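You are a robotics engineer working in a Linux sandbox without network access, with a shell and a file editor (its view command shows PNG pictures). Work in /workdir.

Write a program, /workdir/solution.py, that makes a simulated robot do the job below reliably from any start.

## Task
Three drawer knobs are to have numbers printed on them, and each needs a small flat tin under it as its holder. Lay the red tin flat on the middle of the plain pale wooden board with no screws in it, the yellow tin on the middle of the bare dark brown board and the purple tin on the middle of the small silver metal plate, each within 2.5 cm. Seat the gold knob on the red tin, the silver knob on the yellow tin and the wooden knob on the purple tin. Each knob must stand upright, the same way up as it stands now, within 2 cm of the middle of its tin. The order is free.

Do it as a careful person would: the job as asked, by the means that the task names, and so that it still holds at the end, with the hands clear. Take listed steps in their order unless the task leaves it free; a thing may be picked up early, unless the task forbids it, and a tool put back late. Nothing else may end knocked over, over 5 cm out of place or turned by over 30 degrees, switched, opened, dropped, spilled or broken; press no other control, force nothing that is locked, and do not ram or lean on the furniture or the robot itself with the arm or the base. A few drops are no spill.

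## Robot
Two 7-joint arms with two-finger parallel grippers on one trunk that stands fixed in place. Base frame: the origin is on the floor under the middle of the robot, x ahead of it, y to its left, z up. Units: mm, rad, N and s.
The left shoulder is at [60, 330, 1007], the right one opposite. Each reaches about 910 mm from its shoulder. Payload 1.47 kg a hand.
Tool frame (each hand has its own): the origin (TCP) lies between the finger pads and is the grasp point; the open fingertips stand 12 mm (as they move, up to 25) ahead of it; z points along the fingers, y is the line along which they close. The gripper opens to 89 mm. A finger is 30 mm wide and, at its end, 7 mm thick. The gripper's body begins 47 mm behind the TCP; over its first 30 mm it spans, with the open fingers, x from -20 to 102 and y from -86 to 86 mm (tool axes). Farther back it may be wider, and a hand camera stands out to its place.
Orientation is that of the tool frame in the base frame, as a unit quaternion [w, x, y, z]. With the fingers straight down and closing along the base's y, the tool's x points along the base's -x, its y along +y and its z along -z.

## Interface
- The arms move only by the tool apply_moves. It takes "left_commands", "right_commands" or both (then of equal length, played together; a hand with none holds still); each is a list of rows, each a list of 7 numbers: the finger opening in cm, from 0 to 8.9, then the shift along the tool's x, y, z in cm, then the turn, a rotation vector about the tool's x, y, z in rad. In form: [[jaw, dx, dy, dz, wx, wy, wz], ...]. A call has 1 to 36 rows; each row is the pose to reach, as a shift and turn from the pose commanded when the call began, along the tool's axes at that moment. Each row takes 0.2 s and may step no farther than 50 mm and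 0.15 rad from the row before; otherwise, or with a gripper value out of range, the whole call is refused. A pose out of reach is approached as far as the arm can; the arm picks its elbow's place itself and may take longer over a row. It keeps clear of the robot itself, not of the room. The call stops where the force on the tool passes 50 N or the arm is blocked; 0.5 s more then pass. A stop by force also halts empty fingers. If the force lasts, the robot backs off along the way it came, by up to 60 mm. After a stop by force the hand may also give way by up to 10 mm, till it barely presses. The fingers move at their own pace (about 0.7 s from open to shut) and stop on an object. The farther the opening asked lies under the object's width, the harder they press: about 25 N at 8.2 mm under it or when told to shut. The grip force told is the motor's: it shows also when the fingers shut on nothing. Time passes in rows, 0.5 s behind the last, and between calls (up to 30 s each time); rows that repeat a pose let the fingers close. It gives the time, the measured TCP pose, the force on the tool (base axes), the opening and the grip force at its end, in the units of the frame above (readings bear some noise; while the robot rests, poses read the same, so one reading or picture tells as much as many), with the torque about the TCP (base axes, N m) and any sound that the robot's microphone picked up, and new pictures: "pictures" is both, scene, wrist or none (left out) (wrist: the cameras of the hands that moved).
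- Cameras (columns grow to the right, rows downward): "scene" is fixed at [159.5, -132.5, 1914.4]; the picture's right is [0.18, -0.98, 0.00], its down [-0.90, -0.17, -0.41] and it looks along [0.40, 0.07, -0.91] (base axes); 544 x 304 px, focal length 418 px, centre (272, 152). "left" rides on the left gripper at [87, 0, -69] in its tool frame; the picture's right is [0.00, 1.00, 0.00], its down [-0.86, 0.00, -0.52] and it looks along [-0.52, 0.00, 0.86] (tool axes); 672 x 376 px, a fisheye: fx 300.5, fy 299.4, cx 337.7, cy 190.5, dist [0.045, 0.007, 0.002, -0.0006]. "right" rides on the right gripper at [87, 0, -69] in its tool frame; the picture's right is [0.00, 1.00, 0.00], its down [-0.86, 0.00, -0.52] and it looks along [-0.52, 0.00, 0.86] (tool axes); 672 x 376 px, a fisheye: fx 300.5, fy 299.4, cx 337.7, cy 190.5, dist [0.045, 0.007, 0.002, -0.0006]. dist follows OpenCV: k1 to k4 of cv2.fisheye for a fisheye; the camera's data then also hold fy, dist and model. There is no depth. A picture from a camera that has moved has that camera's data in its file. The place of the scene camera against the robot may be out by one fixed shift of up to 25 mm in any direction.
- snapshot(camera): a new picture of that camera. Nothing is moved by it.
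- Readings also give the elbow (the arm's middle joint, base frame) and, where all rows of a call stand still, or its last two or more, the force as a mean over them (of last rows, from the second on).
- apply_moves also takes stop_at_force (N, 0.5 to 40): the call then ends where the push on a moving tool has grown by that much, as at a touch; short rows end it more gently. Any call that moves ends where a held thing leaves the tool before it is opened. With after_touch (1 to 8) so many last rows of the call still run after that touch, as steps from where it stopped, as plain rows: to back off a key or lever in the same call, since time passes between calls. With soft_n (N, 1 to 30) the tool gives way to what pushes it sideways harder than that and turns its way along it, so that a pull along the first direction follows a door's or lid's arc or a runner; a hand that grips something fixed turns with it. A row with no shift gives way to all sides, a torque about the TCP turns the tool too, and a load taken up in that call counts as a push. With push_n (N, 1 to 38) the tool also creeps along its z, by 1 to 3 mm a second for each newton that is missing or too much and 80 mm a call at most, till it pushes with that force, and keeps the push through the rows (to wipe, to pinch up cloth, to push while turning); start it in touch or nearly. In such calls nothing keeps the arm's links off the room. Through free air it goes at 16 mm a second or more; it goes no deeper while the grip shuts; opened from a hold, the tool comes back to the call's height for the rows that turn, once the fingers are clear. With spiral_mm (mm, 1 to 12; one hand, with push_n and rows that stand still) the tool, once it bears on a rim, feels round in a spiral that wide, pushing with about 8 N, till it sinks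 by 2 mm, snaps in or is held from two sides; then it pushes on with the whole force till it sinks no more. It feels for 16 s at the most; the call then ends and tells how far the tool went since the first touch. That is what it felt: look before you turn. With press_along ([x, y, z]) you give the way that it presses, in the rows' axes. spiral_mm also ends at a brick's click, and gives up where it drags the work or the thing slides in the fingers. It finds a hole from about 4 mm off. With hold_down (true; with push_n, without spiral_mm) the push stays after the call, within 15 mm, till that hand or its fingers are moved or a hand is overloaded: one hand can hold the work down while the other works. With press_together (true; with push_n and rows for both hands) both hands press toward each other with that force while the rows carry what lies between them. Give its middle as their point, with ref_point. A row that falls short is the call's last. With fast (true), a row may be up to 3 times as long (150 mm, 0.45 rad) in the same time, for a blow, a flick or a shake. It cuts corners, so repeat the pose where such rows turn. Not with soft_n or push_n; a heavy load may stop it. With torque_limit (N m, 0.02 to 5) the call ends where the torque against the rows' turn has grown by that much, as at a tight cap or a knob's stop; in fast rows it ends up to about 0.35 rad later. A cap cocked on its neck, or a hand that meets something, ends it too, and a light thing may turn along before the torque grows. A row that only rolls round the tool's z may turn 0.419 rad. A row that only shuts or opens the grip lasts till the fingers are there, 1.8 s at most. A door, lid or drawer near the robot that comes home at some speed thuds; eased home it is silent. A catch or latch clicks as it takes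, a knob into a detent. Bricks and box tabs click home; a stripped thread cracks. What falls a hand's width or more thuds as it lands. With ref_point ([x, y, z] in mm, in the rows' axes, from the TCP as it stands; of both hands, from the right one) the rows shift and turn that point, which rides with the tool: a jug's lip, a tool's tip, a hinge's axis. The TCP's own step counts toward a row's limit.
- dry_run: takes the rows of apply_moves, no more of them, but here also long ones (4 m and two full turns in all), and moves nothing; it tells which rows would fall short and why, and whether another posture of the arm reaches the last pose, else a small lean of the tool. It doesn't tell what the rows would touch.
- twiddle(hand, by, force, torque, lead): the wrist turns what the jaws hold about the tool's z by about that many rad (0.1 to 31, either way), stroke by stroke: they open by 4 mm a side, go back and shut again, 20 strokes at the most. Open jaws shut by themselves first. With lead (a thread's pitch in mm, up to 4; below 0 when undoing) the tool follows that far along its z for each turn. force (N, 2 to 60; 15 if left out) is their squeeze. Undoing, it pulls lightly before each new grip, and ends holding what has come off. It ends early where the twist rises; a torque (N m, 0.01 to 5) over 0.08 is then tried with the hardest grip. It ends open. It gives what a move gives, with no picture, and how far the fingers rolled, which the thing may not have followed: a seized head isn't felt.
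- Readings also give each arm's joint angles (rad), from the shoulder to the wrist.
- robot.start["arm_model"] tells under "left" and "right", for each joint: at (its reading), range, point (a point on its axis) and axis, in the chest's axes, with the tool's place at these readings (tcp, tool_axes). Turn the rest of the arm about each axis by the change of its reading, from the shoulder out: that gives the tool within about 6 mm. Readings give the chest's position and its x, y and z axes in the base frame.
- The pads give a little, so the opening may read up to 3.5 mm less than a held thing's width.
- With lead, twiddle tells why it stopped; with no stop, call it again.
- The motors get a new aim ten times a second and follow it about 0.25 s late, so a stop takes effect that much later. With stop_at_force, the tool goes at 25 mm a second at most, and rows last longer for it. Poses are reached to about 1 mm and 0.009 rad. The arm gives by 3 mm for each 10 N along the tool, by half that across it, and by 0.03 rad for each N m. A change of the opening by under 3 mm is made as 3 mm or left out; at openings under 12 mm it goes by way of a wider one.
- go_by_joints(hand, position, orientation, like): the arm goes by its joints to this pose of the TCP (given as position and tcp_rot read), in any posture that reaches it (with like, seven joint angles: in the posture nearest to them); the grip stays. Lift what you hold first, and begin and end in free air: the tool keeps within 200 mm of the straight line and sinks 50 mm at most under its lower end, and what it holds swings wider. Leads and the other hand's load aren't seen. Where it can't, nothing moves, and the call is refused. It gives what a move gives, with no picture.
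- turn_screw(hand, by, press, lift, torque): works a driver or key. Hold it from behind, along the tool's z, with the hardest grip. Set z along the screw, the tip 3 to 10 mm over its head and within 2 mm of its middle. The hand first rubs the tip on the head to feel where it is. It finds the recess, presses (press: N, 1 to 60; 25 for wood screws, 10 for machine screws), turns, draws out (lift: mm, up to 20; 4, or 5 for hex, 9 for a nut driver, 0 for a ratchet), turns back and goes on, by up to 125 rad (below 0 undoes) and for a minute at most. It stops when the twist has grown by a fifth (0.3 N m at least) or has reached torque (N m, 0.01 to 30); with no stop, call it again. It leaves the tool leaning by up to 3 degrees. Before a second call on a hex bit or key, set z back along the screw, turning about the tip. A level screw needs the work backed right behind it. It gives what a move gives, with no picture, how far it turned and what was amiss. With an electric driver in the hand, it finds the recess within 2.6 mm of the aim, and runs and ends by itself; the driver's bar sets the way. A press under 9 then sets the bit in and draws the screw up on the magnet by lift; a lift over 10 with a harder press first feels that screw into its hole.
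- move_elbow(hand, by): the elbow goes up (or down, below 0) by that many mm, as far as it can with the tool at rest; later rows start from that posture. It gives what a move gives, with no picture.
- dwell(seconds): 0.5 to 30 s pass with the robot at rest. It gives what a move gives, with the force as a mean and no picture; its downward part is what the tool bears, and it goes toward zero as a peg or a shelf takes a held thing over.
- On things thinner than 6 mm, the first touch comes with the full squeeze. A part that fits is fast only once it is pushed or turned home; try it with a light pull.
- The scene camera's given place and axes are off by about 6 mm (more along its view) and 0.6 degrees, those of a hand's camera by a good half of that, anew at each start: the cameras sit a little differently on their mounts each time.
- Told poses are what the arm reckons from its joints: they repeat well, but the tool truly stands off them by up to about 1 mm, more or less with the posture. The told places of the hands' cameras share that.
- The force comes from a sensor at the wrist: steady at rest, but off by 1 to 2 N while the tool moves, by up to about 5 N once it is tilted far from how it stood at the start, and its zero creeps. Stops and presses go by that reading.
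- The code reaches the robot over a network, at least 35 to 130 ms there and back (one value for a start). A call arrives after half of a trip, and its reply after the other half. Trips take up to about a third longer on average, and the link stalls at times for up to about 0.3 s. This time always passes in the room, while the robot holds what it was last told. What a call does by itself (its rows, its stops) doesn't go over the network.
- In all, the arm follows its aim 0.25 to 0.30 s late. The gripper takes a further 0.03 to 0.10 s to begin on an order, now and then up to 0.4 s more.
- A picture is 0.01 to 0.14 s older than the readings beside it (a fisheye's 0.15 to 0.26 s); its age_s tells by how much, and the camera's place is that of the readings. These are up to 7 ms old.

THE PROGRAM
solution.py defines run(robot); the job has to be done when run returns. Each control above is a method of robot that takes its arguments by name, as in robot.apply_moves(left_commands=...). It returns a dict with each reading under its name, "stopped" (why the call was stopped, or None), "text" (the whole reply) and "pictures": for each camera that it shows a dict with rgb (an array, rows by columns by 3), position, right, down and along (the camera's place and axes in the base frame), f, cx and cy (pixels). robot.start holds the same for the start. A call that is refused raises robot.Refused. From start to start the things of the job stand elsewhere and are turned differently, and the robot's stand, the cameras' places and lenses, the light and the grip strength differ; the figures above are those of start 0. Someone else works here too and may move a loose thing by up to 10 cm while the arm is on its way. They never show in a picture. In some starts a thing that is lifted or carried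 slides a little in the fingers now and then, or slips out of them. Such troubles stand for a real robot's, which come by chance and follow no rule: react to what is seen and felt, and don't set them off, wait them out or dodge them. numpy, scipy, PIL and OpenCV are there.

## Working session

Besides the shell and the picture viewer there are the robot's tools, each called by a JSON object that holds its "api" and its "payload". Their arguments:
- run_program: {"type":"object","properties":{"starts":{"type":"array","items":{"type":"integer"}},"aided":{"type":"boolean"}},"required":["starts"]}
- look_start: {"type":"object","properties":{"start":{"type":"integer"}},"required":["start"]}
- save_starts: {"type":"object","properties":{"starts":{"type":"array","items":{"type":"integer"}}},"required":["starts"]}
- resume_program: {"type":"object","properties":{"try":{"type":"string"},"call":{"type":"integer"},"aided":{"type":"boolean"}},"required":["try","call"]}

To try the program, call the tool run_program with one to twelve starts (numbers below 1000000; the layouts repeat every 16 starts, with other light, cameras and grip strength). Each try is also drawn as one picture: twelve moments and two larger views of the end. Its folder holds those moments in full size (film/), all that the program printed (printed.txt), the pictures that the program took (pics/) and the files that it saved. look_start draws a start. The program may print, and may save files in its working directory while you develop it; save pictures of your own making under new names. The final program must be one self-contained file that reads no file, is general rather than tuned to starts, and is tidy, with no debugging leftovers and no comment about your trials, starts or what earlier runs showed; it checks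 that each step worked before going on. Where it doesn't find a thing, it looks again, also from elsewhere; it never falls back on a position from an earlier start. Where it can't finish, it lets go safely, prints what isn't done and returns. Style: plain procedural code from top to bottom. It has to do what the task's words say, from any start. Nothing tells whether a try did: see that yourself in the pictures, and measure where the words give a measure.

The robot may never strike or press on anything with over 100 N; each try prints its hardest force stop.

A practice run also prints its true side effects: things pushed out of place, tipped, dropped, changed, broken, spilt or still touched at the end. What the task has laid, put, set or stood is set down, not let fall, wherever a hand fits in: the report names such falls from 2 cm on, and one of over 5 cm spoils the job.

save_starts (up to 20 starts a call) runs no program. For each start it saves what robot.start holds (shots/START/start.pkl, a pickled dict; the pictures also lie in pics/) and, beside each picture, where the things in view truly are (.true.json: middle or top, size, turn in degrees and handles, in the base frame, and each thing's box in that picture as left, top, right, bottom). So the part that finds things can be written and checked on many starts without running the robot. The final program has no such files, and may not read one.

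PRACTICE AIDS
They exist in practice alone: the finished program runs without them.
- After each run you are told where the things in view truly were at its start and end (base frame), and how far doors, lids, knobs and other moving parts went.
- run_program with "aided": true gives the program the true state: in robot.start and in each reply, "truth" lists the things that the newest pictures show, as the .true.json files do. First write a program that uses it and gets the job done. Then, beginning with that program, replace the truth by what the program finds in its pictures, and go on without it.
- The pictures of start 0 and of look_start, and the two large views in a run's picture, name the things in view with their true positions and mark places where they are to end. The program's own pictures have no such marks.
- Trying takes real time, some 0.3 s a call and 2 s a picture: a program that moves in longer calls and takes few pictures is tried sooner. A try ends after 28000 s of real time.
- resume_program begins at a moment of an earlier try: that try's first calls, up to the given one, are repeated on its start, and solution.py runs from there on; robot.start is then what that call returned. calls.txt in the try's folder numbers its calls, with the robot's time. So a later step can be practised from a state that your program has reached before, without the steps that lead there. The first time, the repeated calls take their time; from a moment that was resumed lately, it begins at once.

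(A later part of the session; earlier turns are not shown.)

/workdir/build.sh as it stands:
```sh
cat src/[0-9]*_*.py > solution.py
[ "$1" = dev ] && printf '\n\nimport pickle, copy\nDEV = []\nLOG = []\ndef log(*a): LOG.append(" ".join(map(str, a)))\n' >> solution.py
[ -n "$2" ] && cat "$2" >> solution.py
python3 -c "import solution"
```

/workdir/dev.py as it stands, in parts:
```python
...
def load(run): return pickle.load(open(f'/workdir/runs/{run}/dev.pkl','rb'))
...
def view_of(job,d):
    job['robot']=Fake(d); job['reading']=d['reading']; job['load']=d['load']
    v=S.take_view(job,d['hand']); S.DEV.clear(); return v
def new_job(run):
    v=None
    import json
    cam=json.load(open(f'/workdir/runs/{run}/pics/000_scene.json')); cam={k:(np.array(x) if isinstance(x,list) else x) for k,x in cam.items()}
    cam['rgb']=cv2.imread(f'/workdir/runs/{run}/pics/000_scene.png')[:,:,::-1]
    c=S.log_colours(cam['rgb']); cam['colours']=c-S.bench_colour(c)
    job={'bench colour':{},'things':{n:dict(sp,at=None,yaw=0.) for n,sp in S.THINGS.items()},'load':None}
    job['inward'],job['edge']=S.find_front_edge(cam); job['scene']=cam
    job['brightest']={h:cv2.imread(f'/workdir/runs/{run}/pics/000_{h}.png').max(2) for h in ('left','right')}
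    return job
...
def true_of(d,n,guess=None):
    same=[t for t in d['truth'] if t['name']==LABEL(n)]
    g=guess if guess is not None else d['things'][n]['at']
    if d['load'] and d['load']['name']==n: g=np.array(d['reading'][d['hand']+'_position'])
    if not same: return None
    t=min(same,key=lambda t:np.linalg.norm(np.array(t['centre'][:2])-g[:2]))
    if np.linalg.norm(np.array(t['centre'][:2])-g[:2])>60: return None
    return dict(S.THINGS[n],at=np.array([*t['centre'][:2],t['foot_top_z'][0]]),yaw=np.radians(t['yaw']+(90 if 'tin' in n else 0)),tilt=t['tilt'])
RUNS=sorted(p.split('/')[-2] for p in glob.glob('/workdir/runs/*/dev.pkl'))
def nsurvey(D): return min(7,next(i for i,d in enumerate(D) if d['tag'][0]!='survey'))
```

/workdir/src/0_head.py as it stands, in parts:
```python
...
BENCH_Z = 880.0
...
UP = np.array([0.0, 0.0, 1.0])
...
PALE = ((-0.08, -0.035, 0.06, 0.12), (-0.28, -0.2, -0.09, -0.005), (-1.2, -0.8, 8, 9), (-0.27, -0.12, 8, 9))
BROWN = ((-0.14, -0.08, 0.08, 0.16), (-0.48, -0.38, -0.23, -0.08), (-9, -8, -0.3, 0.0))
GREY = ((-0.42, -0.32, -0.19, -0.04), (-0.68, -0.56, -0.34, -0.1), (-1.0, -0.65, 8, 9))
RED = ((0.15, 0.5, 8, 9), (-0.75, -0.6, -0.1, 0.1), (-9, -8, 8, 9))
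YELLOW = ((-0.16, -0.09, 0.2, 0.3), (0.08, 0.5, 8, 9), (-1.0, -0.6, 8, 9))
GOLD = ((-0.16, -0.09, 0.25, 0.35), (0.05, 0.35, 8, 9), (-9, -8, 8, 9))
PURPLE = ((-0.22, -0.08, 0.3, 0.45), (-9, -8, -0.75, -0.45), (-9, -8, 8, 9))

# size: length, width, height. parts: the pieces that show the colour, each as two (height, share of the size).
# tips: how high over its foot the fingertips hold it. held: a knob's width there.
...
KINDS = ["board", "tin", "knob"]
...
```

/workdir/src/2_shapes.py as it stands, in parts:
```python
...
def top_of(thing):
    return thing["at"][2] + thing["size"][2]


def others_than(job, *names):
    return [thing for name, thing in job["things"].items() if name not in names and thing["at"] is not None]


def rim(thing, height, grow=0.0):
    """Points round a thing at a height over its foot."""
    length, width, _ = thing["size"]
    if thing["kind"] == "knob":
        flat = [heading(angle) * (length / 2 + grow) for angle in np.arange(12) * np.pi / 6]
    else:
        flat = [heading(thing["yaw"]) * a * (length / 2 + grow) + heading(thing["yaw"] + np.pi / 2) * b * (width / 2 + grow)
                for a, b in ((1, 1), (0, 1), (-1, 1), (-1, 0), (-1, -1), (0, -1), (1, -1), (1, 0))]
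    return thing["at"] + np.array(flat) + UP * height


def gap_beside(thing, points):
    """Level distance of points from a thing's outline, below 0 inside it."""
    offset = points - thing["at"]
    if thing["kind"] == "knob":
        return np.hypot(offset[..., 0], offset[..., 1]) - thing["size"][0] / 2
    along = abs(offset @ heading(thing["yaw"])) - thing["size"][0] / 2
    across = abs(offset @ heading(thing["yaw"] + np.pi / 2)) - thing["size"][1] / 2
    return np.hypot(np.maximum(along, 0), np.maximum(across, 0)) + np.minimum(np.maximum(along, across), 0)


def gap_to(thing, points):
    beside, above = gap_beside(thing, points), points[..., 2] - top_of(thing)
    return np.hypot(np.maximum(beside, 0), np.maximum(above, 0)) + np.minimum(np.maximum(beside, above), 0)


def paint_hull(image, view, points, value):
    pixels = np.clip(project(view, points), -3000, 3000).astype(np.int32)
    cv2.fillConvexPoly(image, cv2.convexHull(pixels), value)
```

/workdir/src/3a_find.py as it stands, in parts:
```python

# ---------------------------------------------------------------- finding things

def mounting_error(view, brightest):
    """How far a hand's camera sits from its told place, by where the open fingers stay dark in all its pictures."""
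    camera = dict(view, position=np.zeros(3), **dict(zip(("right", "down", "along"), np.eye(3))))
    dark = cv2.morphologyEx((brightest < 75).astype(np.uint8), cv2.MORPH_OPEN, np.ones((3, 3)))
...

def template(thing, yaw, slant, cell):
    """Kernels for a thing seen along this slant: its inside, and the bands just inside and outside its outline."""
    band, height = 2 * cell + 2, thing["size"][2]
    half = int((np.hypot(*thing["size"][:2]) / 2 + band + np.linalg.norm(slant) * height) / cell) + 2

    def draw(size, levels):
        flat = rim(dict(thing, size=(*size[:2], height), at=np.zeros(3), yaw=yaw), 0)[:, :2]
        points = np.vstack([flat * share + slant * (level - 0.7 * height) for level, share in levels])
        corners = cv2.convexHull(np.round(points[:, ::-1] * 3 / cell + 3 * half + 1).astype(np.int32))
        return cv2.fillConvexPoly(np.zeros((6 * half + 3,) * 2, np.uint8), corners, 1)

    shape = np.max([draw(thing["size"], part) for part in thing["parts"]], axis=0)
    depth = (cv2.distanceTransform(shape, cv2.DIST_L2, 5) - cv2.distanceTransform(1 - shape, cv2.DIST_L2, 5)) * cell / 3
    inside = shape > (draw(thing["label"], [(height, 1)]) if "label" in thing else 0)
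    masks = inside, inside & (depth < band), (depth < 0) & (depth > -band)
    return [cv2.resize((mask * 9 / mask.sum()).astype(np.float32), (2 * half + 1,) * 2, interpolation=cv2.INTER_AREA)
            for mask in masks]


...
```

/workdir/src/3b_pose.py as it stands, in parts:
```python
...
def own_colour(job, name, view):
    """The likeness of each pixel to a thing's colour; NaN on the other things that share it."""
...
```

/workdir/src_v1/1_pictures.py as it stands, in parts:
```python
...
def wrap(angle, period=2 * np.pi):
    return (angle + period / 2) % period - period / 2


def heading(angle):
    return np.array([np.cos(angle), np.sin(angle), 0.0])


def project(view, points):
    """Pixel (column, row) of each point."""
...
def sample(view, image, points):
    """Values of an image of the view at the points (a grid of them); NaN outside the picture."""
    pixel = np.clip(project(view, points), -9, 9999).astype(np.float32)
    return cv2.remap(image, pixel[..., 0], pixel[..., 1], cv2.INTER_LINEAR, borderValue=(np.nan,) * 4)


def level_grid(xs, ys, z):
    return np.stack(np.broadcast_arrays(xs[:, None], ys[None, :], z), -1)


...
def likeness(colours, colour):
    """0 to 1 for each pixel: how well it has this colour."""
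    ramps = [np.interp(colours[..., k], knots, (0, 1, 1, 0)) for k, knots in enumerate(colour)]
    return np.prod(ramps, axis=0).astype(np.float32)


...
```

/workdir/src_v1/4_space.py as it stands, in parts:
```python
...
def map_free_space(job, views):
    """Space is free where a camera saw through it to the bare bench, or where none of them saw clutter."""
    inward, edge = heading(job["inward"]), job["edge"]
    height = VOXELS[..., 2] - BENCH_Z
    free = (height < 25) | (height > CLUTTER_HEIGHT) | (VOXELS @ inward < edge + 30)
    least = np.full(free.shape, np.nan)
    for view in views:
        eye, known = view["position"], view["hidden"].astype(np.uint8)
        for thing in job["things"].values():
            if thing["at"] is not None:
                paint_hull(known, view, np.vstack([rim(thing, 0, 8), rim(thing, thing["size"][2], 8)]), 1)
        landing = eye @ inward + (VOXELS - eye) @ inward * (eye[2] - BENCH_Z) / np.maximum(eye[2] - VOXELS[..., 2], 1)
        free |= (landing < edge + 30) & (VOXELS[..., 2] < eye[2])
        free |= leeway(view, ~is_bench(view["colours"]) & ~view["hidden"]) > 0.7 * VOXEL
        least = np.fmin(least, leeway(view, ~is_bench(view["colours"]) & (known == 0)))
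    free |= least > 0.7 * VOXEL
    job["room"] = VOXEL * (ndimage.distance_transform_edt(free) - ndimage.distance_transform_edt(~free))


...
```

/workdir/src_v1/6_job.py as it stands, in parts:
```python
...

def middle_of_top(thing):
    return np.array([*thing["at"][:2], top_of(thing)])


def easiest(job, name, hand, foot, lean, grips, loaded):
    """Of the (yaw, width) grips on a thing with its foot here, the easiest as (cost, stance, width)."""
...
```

View /workdir/v/t.png

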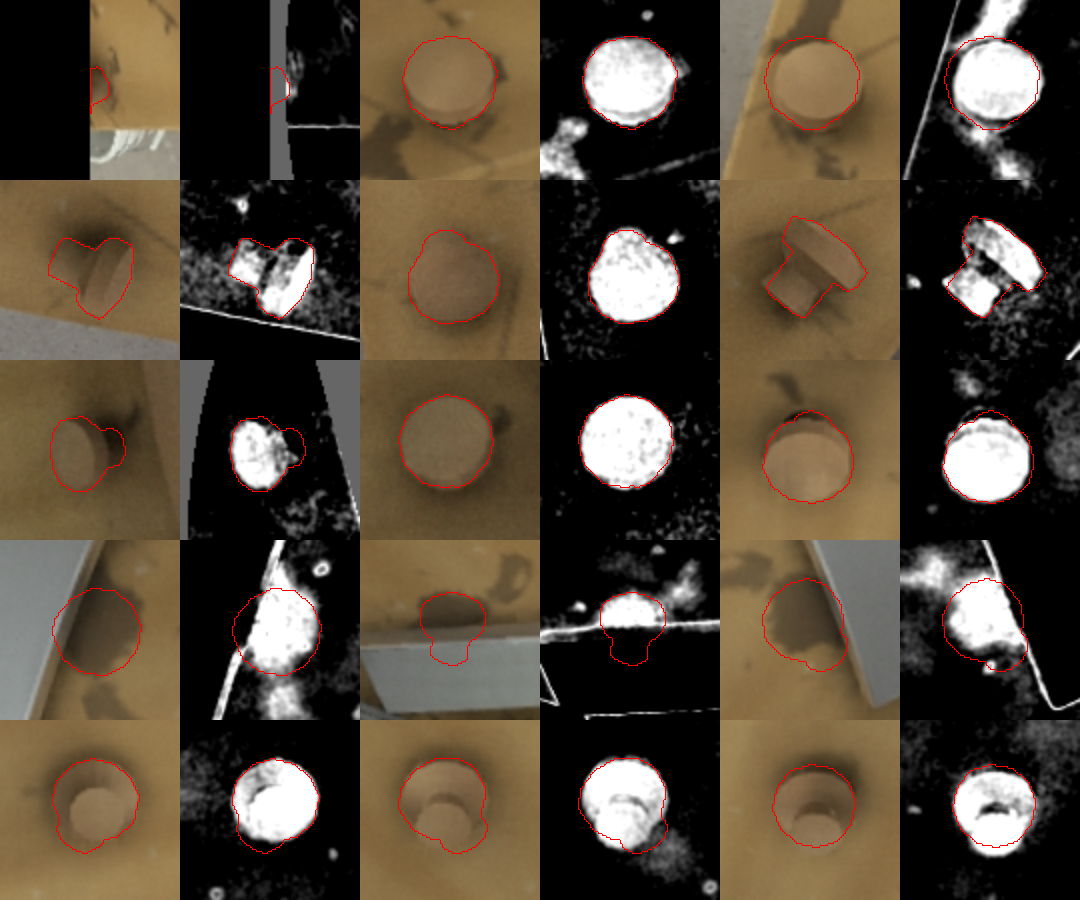

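```bash
cd /workdir
rm src/3b_pose.py; mv src/3a_find.py src/3_find.py
python3 - <<'E'
p='src/0_head.py'; s=open(p).read()
a=s.index("# size: length"); b=s.index("KINDS = ")
s=s[:a]+'''# size: length, width, height. pieces: the convex pieces, each as (height, share of the size) from foot to top.
# holds: the (height, width) of the part by which a knob is taken when it stands, and when it doesn't.
BLOCK = dict(kind="board")
TIN = dict(kind="tin", size=(62, 46, 14), pieces=[((0, 0.98), (14, 0.98))])
LABEL = np.array([0.82, 0.48, 1.0])
METAL_KNOB = dict(kind="knob", size=(33, 33, 29), holds=((27.5, 21), (5.5, 33)),
                  pieces=[((0, 0.97), (10, 1)), ((10, 0.4), (26, 0.4)), ((26, 0.64), (29, 0.64))])
THINGS = {
    "pale board": dict(kind="board", size=(220, 100, 30), colour=PALE, pieces=[((0, 1), (30, 1))]),
    "dark board": dict(kind="board", size=(180, 120, 25), colour=BROWN, pieces=[((0, 1), (25, 1))]),
    "metal plate": dict(kind="board", size=(100, 60, 12), colour=GREY, pieces=[((10, 1), (12, 1))]),
    "red tin": dict(TIN, colour=RED),
    "yellow tin": dict(TIN, colour=YELLOW),
    "purple tin": dict(TIN, colour=PURPLE),
    "gold knob": dict(METAL_KNOB, colour=GOLD),
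    "silver knob": dict(METAL_KNOB, colour=GREY),
    "wooden knob": dict(kind="knob", size=(29.5, 29.5, 26), colour=PALE, holds=((19.5, 29.5), (19.5, 29.5)),
                        pieces=[((0, 0.54), (16, 0.54)), ((15, 0.9), (18, 1), (23, 1), (26, 0.5))]),
}
ALIKE = {"wooden knob": "pale board", "silver knob": "metal plate", "gold knob": "yellow tin", "yellow tin": "gold knob"}
'''.replace('BLOCK = dict(kind="board")\n','')+s[b:]
open(p,'w').write(s)

p='src/2_shapes.py'; s=open(p).read()
a=s.index("def rim("); b=s.index("def gap_beside")
s=s[:a]+'''def yawed(angle):
    return np.column_stack([heading(angle), heading(angle + np.pi / 2), UP])


def solid_of(spec):
    """The convex pieces of a thing, each as points about the thing's middle, ring by ring from foot to top."""
    ring = np.array([heading(angle) for angle in np.arange(16) * np.pi / 8])
    if spec["kind"] != "knob":
        ring /= abs(ring).max(axis=1, keepdims=True)
    return [np.vstack([ring * spec["size"] * share / 2 + UP * (level - spec["size"][2] / 2) for level, share in piece])
            for piece in spec["pieces"]]


def pose_of(thing):
    """A thing's middle and its own axes."""
    return thing["lying"] or (thing["at"] + UP * thing["size"][2] / 2, yawed(thing["yaw"]))


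def body_of(thing, grow=0.0):
    centre, axes = pose_of(thing)
    return centre + np.vstack(thing["solid"]) * (1 + 2 * grow / np.array(thing["size"])) @ axes.T


def label_of(tin, centre, axes):
    return centre + tin["solid"][0][-16:] * LABEL @ axes.T


'''+s[b:]
s=s.replace('''def gap_to(thing, points):
''','''def gap_to(thing, points):
    if thing["fallen"]:
        return np.linalg.norm(points - thing["at"] - UP * 0.4 * thing["size"][0], axis=-1) - 0.65 * thing["size"][0]
''')
open(p,'w').write(s)

p='src/3_find.py'; s=open(p).read()
a=s.index("def template(")
s=s[:a]+'''def own_colour(job, name, view, ramps=4):
    """The likeness of each pixel to a thing's colour; NaN where what shares that colour lies, or what stands on it."""
    thing = job["things"][name]
    likenesses = likeness(view["colours"], thing["colour"][:ramps])
    for key, other in job["things"].items():
        if key == name or other["at"] is None or other["fallen"] or job["load"] and key == job["load"]["name"]:
            continue
        on_top = thing["at"] is not None and other["at"][2] > thing["at"][2] + 5 and gap_beside(thing, other["at"]) < 0
        if on_top or thing["fallen"] and key == ALIKE.get(name):
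            paint_hull(likenesses, view, body_of(other, 3), np.nan)
        elif name == "silver knob" and other["kind"] == "tin":
            paint_hull(likenesses, view, label_of(other, *pose_of(other)), np.nan)
    return likenesses


def template(thing, yaw, cell):
    """A kernel that answers to a thing's outline seen from above: its colour inside, and none just outside."""
    band = 2 * cell + 2
    half = int((np.hypot(*thing["size"][:2]) / 2 + band) / cell) + 1
    steps = np.arange(-half, half + 1) * cell
    points, upright = level_grid(steps, steps, 0.0), dict(thing, at=np.zeros(3), yaw=yaw)
    gap = gap_beside(upright, points)
    inside = np.clip(0.5 - gap / cell, 0, 1)
    outer = (1 - inside) * (gap < band)
    if thing["kind"] == "tin":
        inside *= gap_beside(dict(upright, size=thing["size"] * LABEL), points) > 2
    inner = inside * (gap > -band)
    return (inner / inner.sum() - outer / outer.sum() + 0.4 * inside / inside.sum()).astype(np.float32)


def scan(thing, sights, centre, spans, bonus):
    """The best (score, foot, yaw) for a thing within spans (x, y) of the centre; sights are (view, likeness) pairs."""
    cell, turn = {"board": (4.0, 4), "tin": (2.5, 12), "knob": (2.0, 180)}[thing["kind"]]
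    counts = ((np.array(spans) + thing["size"][0] * 0.6 + 25) / cell).astype(int)
    xs, ys = (np.arange(-count, count + 1) * cell for count in counts)
    grid = level_grid(centre[0] + xs, centre[1] + ys, centre[2] + 0.7 * thing["size"][2])
    total, weight = np.zeros((2, len(xs), len(ys)), np.float32)
    for view, likenesses in sights:
        values = sample(view, likenesses, grid)
        nearness = np.isfinite(values) * (300 / np.linalg.norm(grid - view["position"], axis=-1)) ** 6
        total += np.nan_to_num(values) * nearness
        weight += nearness
    signed = (total / np.maximum(weight, 1e-12) - 0.5) * (weight > 0)
    extra = np.where((abs(xs)[:, None] <= spans[0]) & (abs(ys) <= spans[1]), bonus(grid, centre[2]), -9.0)
    fits = []
    for yaw in np.radians(np.arange(0, 180, turn)):
        score = cv2.filter2D(signed, -1, template(thing, yaw, cell)) + extra
        fits.append((score.max(), np.unravel_index(score.argmax(), score.shape), yaw))
    score, spot, yaw = max(fits)
    return score, np.array([*grid[spot][:2], centre[2]]), yaw


def cut_out(thing, centre, sights):
    """The sights cut down to the surroundings of a thing whose middle is about here."""
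    corners = centre + (0.6 * thing["size"][0] + 15) * np.array([heading(angle) for angle in np.arange(12) * np.pi / 6])
    cuts = []
    for view, likenesses in sights:
        pixels = np.clip(project(view, np.vstack([corners + UP * 20, corners - UP * 20])), 0, likenesses.shape[::-1]).astype(int)
        (left, top), (right, bottom) = pixels.min(axis=0), pixels.max(axis=0)
        if right > left + 8 and bottom > top + 8:
            cuts.append((dict(view, cx=view["cx"] - left, cy=view["cy"] - top), likenesses[top:bottom, left:right]))
    return cuts


def silhouette(thing, centre, axes, view, shape):
    """2 where a picture would show the thing's colour, 1 on its label, 0 around it."""
    mask = np.zeros(shape, np.uint8)
    for piece in thing["solid"]:
        paint_hull(mask, view, centre + piece @ axes.T, 2)
    if thing["kind"] == "tin" and (view["position"] - centre) @ axes[:, 2] > thing["size"][2] / 2:
        paint_hull(mask, view, label_of(thing, centre, axes), 1)
    return mask


def climb(thing, cuts, centre, axes, floor, strides, freedoms):
    """Nudges a thing that rests on this level till its silhouettes cover its colour best: (score, middle, axes, level)."""
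    gains = [np.nan_to_num(likenesses - 0.4) for _, likenesses in cuts]
    nudges = np.vstack([np.eye(5)[freedoms], -np.eye(5)[freedoms]])
    best = (-np.inf, centre, axes, floor)
    for nudge in np.vstack([np.zeros(5)] + [nudges * stride for stride in strides]):
        axes = cv2.Rodrigues(nudge[2:] * 2 / thing["size"][0])[0] @ best[2]
        centre = np.array([*(best[1][:2] + nudge[:2]), floor - (np.vstack(thing["solid"]) @ axes[2]).min()])
        if freedoms == SLIDING:
            centre[2] = floor + thing["size"][2] / 2
        score = sum(gain[silhouette(thing, centre, axes, view, gain.shape) == 2].sum() for (view, _), gain in zip(cuts, gains))
        if score > best[0]:
            best = (score, centre, axes, floor)
    return best


def quality(thing, cuts, centre, axes):
    """0 to 1: how well the colour fills a thing's silhouettes and ends at their outlines."""
    inside, around, area = [[]], [[]], 1
    for view, likenesses in cuts:
        mask = silhouette(thing, centre, axes, view, likenesses.shape)
        distance = cv2.distanceTransform((mask == 0).astype(np.uint8), cv2.DIST_L2, 3)
        inside.append(likenesses[mask == 2])
        around.append(likenesses[(distance > 1) & (distance < 2 + 0.12 * np.sqrt((mask > 0).sum()))])
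        area += (mask == 2).sum()
    inside, around = (values[np.isfinite(values)] for values in (np.concatenate(inside), np.concatenate(around)))
    return inside.sum() / max(len(inside), 0.25 * area) - around.sum() / max(len(around), 1)


def locate(job, name, views, span=140):
    """Looks for a thing round its last place or, with no span, all along the bench; tells whether it was found."""
    thing, inward = job["things"][name], heading(job["inward"])
    last = thing["at"]
    supports = [other for other in others_than(job, name, job["load"] and job["load"]["name"])
                if KINDS.index(other["kind"]) < KINDS.index(thing["kind"]) and not other["fallen"]]
    sights = [(view, own_colour(job, name, view)) for view in views]

    def bonus(grid, foot_z):
        possible = abs(grid @ inward - job["edge"] - 170) < 195
        borne = foot_z == BENCH_Z
        for support in supports:
            gap = gap_beside(support, grid)
            borne = borne | (gap < 3) & (abs(top_of(support) - foot_z) < 1)
            possible &= (gap > -3) | (top_of(support) < foot_z + 1)
        stay = 0 if last is None else 0.04 * np.exp(-np.linalg.norm((grid - last)[..., :2], axis=-1) / 15)
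        return np.where(possible & borne, stay, -9.0)

    if last is None or span is None:
        middle, spans = inward * (job["edge"] + 170), 195 * abs(inward[:2]) + 600 * abs(inward[1::-1])
    else:
        middle, spans = last, (span, span)
    areas = [(np.array([*middle[:2], BENCH_Z]), spans)]
    areas += [(middle_of_top(s), (0.6 * s["size"][0],) * 2) for s in supports if gap_beside(s, middle) < max(spans)]
    fits = [(0.0, None, None)]
    for centre, spans in areas:
        score, foot, yaw = scan(thing, sights, centre, spans, bonus)
        if score > 0:
            cuts = cut_out(thing, foot, sorted(sights, key=lambda sight: np.linalg.norm(sight[0]["position"] - foot))[:3])
            _, centre, axes, _ = climb(thing, cuts, foot, yawed(yaw), foot[2], (4, 3, 2, 2, 1, 1, 0.5), SLIDING)
            fits.append((quality(thing, cuts, centre, axes), np.array([*centre[:2], foot[2]]), np.arctan2(axes[1, 0], axes[0, 0])))
    best, foot, yaw = max(fits, key=lambda fit: fit[0])
    thing["quality"] = best
    if best < (0.15 if thing["fallen"] else 0.35):
        return False
    thing.update(at=foot, yaw=yaw, lying=None)
    return True


def fit_pose(job, name, views):
    """Finds how a fallen thing lies, from close pictures taken from several sides; tells whether it was found."""
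    thing = job["things"][name]
    steps = np.arange(-90, 91, 3.0)
    grids = np.array([level_grid(thing["at"][0] + steps, thing["at"][1] + steps, BENCH_Z + z) for z in range(10, 70, 6)])
    sights = [(view, own_colour(job, name, view)) for view in views]
    agreement = np.prod([[np.nan_to_num(sample(*sight, grid), nan=0.3) for grid in grids] for sight in sights], axis=0)
    blur = thing["size"][0] / 12
    middle = grids[np.unravel_index(ndimage.gaussian_filter(agreement, (1, blur, blur)).argmax(), agreement.shape)]
    cuts = cut_out(thing, middle, [(view, own_colour(job, name, view, ramps=2)) for view in views])
    floors = [BENCH_Z] + [top_of(other) for other in others_than(job, name) if other["kind"] != "knob" and gap_beside(other, middle) < 5]
    postures = [(0, 0), (180, 0), (90, 0), (45, 0)] + [(90, 90), (45, 90), (135, 0), (135, 90)] * (thing["kind"] == "tin")
    fits = [climb(thing, cuts, middle, Rotation.from_euler("ZYZ", (yaw, *posture), degrees=True).as_matrix(), floor, (5, 4, 3), TUMBLING)
            for floor in floors for posture in postures for yaw in range(0, 360 if posture[0] % 180 else 180, 45)]
    fits = [climb(thing, cuts, *fit[1:], (3, 2, 2, 2, 1, 1, 1, 0.5, 0.5), TUMBLING) for fit in sorted(fits, key=lambda fit: -fit[0])[:8]]
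    _, centre, axes, floor = max(fits, key=lambda fit: fit[0])
    thing["quality"] = quality(thing, cuts, centre, axes)
    if thing["quality"] < 0.35:
        return False
    thing.update(at=np.array([*centre[:2], floor]), yaw=np.arctan2(axes[1, 0], axes[0, 0]), lying=(centre, axes))
    return True
'''
s=s.replace("# ---------------------------------------------------------------- finding things\n","# ---------------------------------------------------------------- finding things\n\nSLIDING, TUMBLING = [0, 1, 4], [0, 1, 2, 3, 4]\n\n",1)
open(p,'w').write(s)
p='src/4_space.py'; s=open(p).read()
s=s.replace('''        for thing in job["things"].values():
            if thing["at"] is not None:
                paint_hull(known, view, np.vstack([rim(thing, 0, 8), rim(thing, thing["size"][2], 8)]), 1)
''','''        for thing in others_than(job):
            paint_hull(known, view, body_of(thing, 8), 1)
''')
open(p,'w').write(s)
p='src/2_shapes.py'; s=open(p).read()
s=s.replace('''def others_than''','''def middle_of_top(thing):
    return np.array([*thing["at"][:2], top_of(thing)])


def others_than''')
open(p,'w').write(s)
p='dev.py'; s=open(p).read()
s=s.replace("dict(sp,at=None,yaw=0.)","fresh(n)").replace("def new_job","def fresh(n,t={}): return dict(S.THINGS[n],solid=S.solid_of(S.THINGS[n]),at=t.get('at'),yaw=t.get('yaw',0.),fallen=t.get('fallen',False),lying=t.get('lying'))\ndef things_of(d): return {n:fresh(n,t) for n,t in d['things'].items()}\ndef new_job")
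open(p,'w').write(s)
E
cat > test_find.py <<'E'
from dev import *
import copy,time,multiprocessing as mp
np.set_printoptions(precision=1,suppress=True,linewidth=200)
runs=[r for r in RUNS if any(r.startswith(a) for a in sys.argv[1:] or ('007','008','009'))]
def one(run):
    cv2.setNumThreads(1); R=[]
    def rec(kind,n,ok,th,t,i):
        if t is None: return
        e=th['at']-t['at'] if ok else np.full(3,99.); ey=0 if t['kind']=='knob' else np.degrees(S.wrap(th['yaw']-t['yaw'],np.pi))
        R.append((kind,n,np.linalg.norm(e),abs(ey),th['quality'],run,i))
    D=load(run); job=new_job(run); V=[view_of(job,d) for d in D]; N=nsurvey(D); job['load']=None
    first=lambda ts:([x for x in ts if x]+[None])[0]
    for n in S.THINGS:
        ok=S.locate(job,n,V[:N]); rec('first',n,ok,job['things'][n],first([true_of(d,n,D[N]['things'][n]['at']) for d in D[:N]]),0)
    for i,d in enumerate(D):
        if d['tag'][0] not in ('pick','place','check'): continue
        job['things']=things_of(d); job['load']=d['load']; n=d['tag'][1]
        t=true_of(d,n); ok=S.locate(job,n,[V[i]]); rec(d['tag'][0],n,ok,job['things'][n],t,i)
    job['things']=things_of(D[-1]); job['load']=None
    for n in S.THINGS:
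        t=first([true_of(d,n) for d in D[-N:]]); ok=S.locate(job,n,V[-N:]); rec('last',n,ok,job['things'][n],t,-1)
    return R
R=sum(mp.Pool().map(one,runs),[])
for r in sorted(R,key=lambda r:-max(r[2]/9,r[3]/5,.45/max(r[4],.01)))[:14]: print(r[5],r[6],r[0],r[1],'e%.0f y%.0f q%.2f'%r[2:5])
for kind in ('first','pick','place','check','last'):
    print(kind,'; '.join('%s e%.1f/%.1f y%.0f q%.2f'%(n[:6]+n[-4:],np.median(a[:,0]),a[:,0].max(),a[:,1].max(),a[:,2].min()) for n in S.THINGS for a in [np.array([r[2:5] for r in R if r[:2]==(kind,n)])] if len(a)))
E
sh build.sh dev; nproc; time python3 test_find.py
```

```text
2
009_start47 -1 last silver knob e171 y0 q0.26
009_start36 32 check wooden knob e16 y0 q0.86
008_start8 27 check wooden knob e15 y0 q0.96
009_start43 8 place pale board e13 y1 q0.85
008_start6 6 place pale board e12 y1 q0.81
008_start6 0 first red tin e0 y1 q0.44
008_start8 0 first red tin e3 y3 q0.48
009_start36 -1 last silver knob e2 y0 q0.50
008_start23 -1 last purple tin e2 y4 q0.71
008_start21 0 first silver knob e8 y0 q0.70
008_start23 0 first red tin e2 y0 q0.54
008_start30 0 first red tin e2 y4 q0.56
009_start33 0 first purple tin e2 y4 q0.72
009_start43 -1 last silver knob e1 y0 q0.55
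first pale board e2.7/6.3 y1 q0.74; dark board e2.0/3.6 y1 q0.89; metal late e1.5/4.9 y1 q0.75; red ti tin e1.8/3.6 y4 q0.44; yellow tin e2.1/3.4 y4 q0.65; purple tin e1.8/4.9 y4 q0.64; gold kknob e1.2/3.5 y0 q0.87; silverknob e2.2/7.6 y0 q0.66; woodenknob e2.3/5.6 y0 q0.56
pick red ti tin e1.4/2.2 y1 q0.82; yellow tin e1.1/1.8 y2 q0.88; purple tin e1.2/2.7 y2 q0.82; gold kknob e1.1/2.1 y0 q0.88; silverknob e1.1/3.0 y0 q0.93; woodenknob e2.1/3.2 y0 q0.65
place pale board e2.1/12.9 y1 q0.78; dark board e1.0/3.1 y2 q0.96; metal late e1.8/2.7 y2 q0.94; red ti tin e1.3/2.2 y2 q0.92; yellow tin e1.0/2.7 y1 q0.93; purple tin e1.1/1.6 y2 q0.87
check red ti tin e1.1/1.7 y1 q0.89; yellow tin e1.0/2.5 y1 q0.89; purple tin e0.9/2.0 y1 q0.83; gold kknob e1.3/3.2 y0 q0.90; silverknob e1.4/2.2 y0 q0.73; woodenknob e1.8/16.1 y0 q0.77
last pale board e3.0/4.8 y2 q0.72; dark board e2.1/4.2 y1 q0.86; metal late e1.8/4.6 y2 q0.70; red ti tin e1.8/3.4 y3 q0.72; yellow tin e1.8/3.9 y2 q0.61; purple tin e1.5/3.1 y4 q0.67; gold kknob e1.8/3.4 y0 q0.77; silverknob e1.6/171.5 y0 q0.26; woodenknob e1.8/3.6 y0 q0.59
real	1m20.166s
user	2m31.879s
sys	0m2.197s
```

```bash
cd /workdir && python3 - <<'E'
p='src/3_find.py'; s=open(p).read()
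s=s.replace('''        elif name == "silver knob" and other["kind"] == "tin":''','''        elif thing["fallen"] and thing["colour"] == GREY and other["kind"] == "tin":''')
s=s.replace('''            fits.append((quality(thing, cuts, centre, axes), np.array([*centre[:2], foot[2]]), np.arctan2(axes[1, 0], axes[0, 0])))
''','''            foot = np.array([*centre[:2], foot[2]])
            fits.append((quality(thing, cuts, centre, axes) + bonus(foot, foot[2]), foot, np.arctan2(axes[1, 0], axes[0, 0])))
''')
open(p,'w').write(s)
E
sh build.sh dev; python3 test_find.py | head -19 | grep -v "^pick\|^first"; cat > /tmp/fp.py <<'E'
import sys; sys.path.insert(0,'/workdir')
from dev import *
import multiprocessing as mp
def one(run):
    cv2.setNumThreads(1)
    D=load(run); job=new_job(run); N=nsurvey(D); V=[view_of(job,d) for d in D]; job['load']=None; out={}
    def absent(n,views,d,span):
        job['things']=things_of(d); job['load']=d['load']; th=job['things'][n]; W=[]
        for v in views:
            m=np.zeros(v['rgb'].shape[:2],np.uint8); S.paint_hull(m,v,S.body_of(th,9),1); c=v['colours'].copy(); c[(m>0)&~v['hidden']]=0; W.append(dict(v,colours=c))
        S.locate(job,n,W,span); return th['quality']
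    for n in S.THINGS: out['s '+n]=absent(n,V[:N],D[N],None)
    for v,d in zip(V,D):
        if d['tag'][0] in('pick','place'): out[d['tag'][0][:2]+' '+d['tag'][1]]=absent(d['tag'][1],[v],d,140)
    return out
R=mp.Pool().map(one,[r for r in RUNS if r.startswith('009')])
for k in R[0]: print(k,np.round([r[k] for r in R],2))
E
python3 /tmp/fp.py
```

```text
009_start43 8 place pale board e13 y1 q0.87
008_start6 6 place pale board e12 y1 q0.83
008_start6 0 first red tin e0 y1 q0.44
008_start8 0 first red tin e3 y3 q0.48
008_start23 -1 last purple tin e2 y4 q0.74
008_start21 0 first silver knob e8 y0 q0.70
008_start23 0 first red tin e2 y0 q0.54
008_start30 0 first red tin e2 y4 q0.56
009_start33 0 first purple tin e2 y4 q0.72
008_start0 0 first red tin e2 y0 q0.55
009_start42 0 first red tin e4 y1 q0.55
008_start11 0 first wooden knob e2 y0 q0.56
008_start2 6 place pale board e7 y1 q0.91
007_start9 0 first red tin e1 y0 q0.58
place pale board e2.1/12.9 y1 q0.81; dark board e1.0/3.1 y2 q0.99; metal late e1.8/2.7 y2 q0.98; red ti tin e1.3/2.2 y2 q0.96; yellow tin e1.0/2.7 y1 q0.96; purple tin e1.1/1.6 y2 q0.90
check red ti tin e1.1/1.7 y1 q0.93; yellow tin e1.0/2.5 y1 q0.93; purple tin e0.9/2.0 y1 q0.87; gold kknob e1.3/3.2 y0 q0.94; silverknob e1.6/3.0 y0 q0.68; woodenknob e1.6/2.2 y0 q0.80
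last pale board e3.0/4.8 y2 q0.75; dark board e2.1/4.2 y1 q0.89; metal late e1.8/4.6 y2 q0.74; red ti tin e1.8/3.4 y3 q0.76; yellow tin e1.8/3.9 y2 q0.65; purple tin e1.5/3.1 y4 q0.71; gold kknob e1.8/3.4 y0 q0.80; silverknob e2.2/4.3 y0 q0.63; woodenknob e1.8/3.6 y0 q0.62
s pale board [0.11 0.   0.28 0.25 0.17 0.   0.3  0.19]
s dark board [0. 0. 0. 0. 0. 0. 0. 0.]
s metal plate [0.28 0.35 0.3  0.29 0.32 0.33 0.36 0.3 ]
s red tin [0.   0.   0.23 0.   0.   0.   0.   0.42]
s yellow tin [0.24 0.24 0.22 0.4  0.43 0.28 0.22 0.36]
s purple tin [0. 0. 0. 0. 0. 0. 0. 0.]
s gold knob [0.44 0.36 0.35 0.37 0.39 0.31 0.37 0.34]
s silver knob [0.43 0.4  0.46 0.5  0.48 0.48 0.44 0.41]
s wooden knob [0.14 0.21 0.28 0.17 0.18 0.22 0.19 0.27]
pi red tin [0. 0. 0. 0. 0. 0. 0. 0.]
pl pale board [0.16 0.   0.16 0.   0.   0.04 0.   0.  ]
pi yellow tin [0. 0. 0. 0. 0. 0. 0. 0.]
pl dark board [0.   0.   0.   0.11 0.   0.   0.   0.  ]
pi purple tin [0. 0. 0. 0. 0. 0. 0. 0.]
pl metal plate [0.86 0.   0.   0.47 0.   0.   0.   0.  ]
pi gold knob [0.25 0.   0.39 0.   0.   0.   0.31 0.  ]
pl red tin [0. 0. 0. 0. 0. 0. 0. 0.]
pi silver knob [0.18 0.35 0.31 0.   0.34 0.58 0.33 0.01]
pl yellow tin [0.  0.  0.  0.  0.  0.5 0.  0. ]
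pi wooden knob [0.13 0.   0.28 0.16 0.17 0.29 0.27 0.48]
pl purple tin [0. 0. 0. 0. 0. 0. 0. 0.]
```

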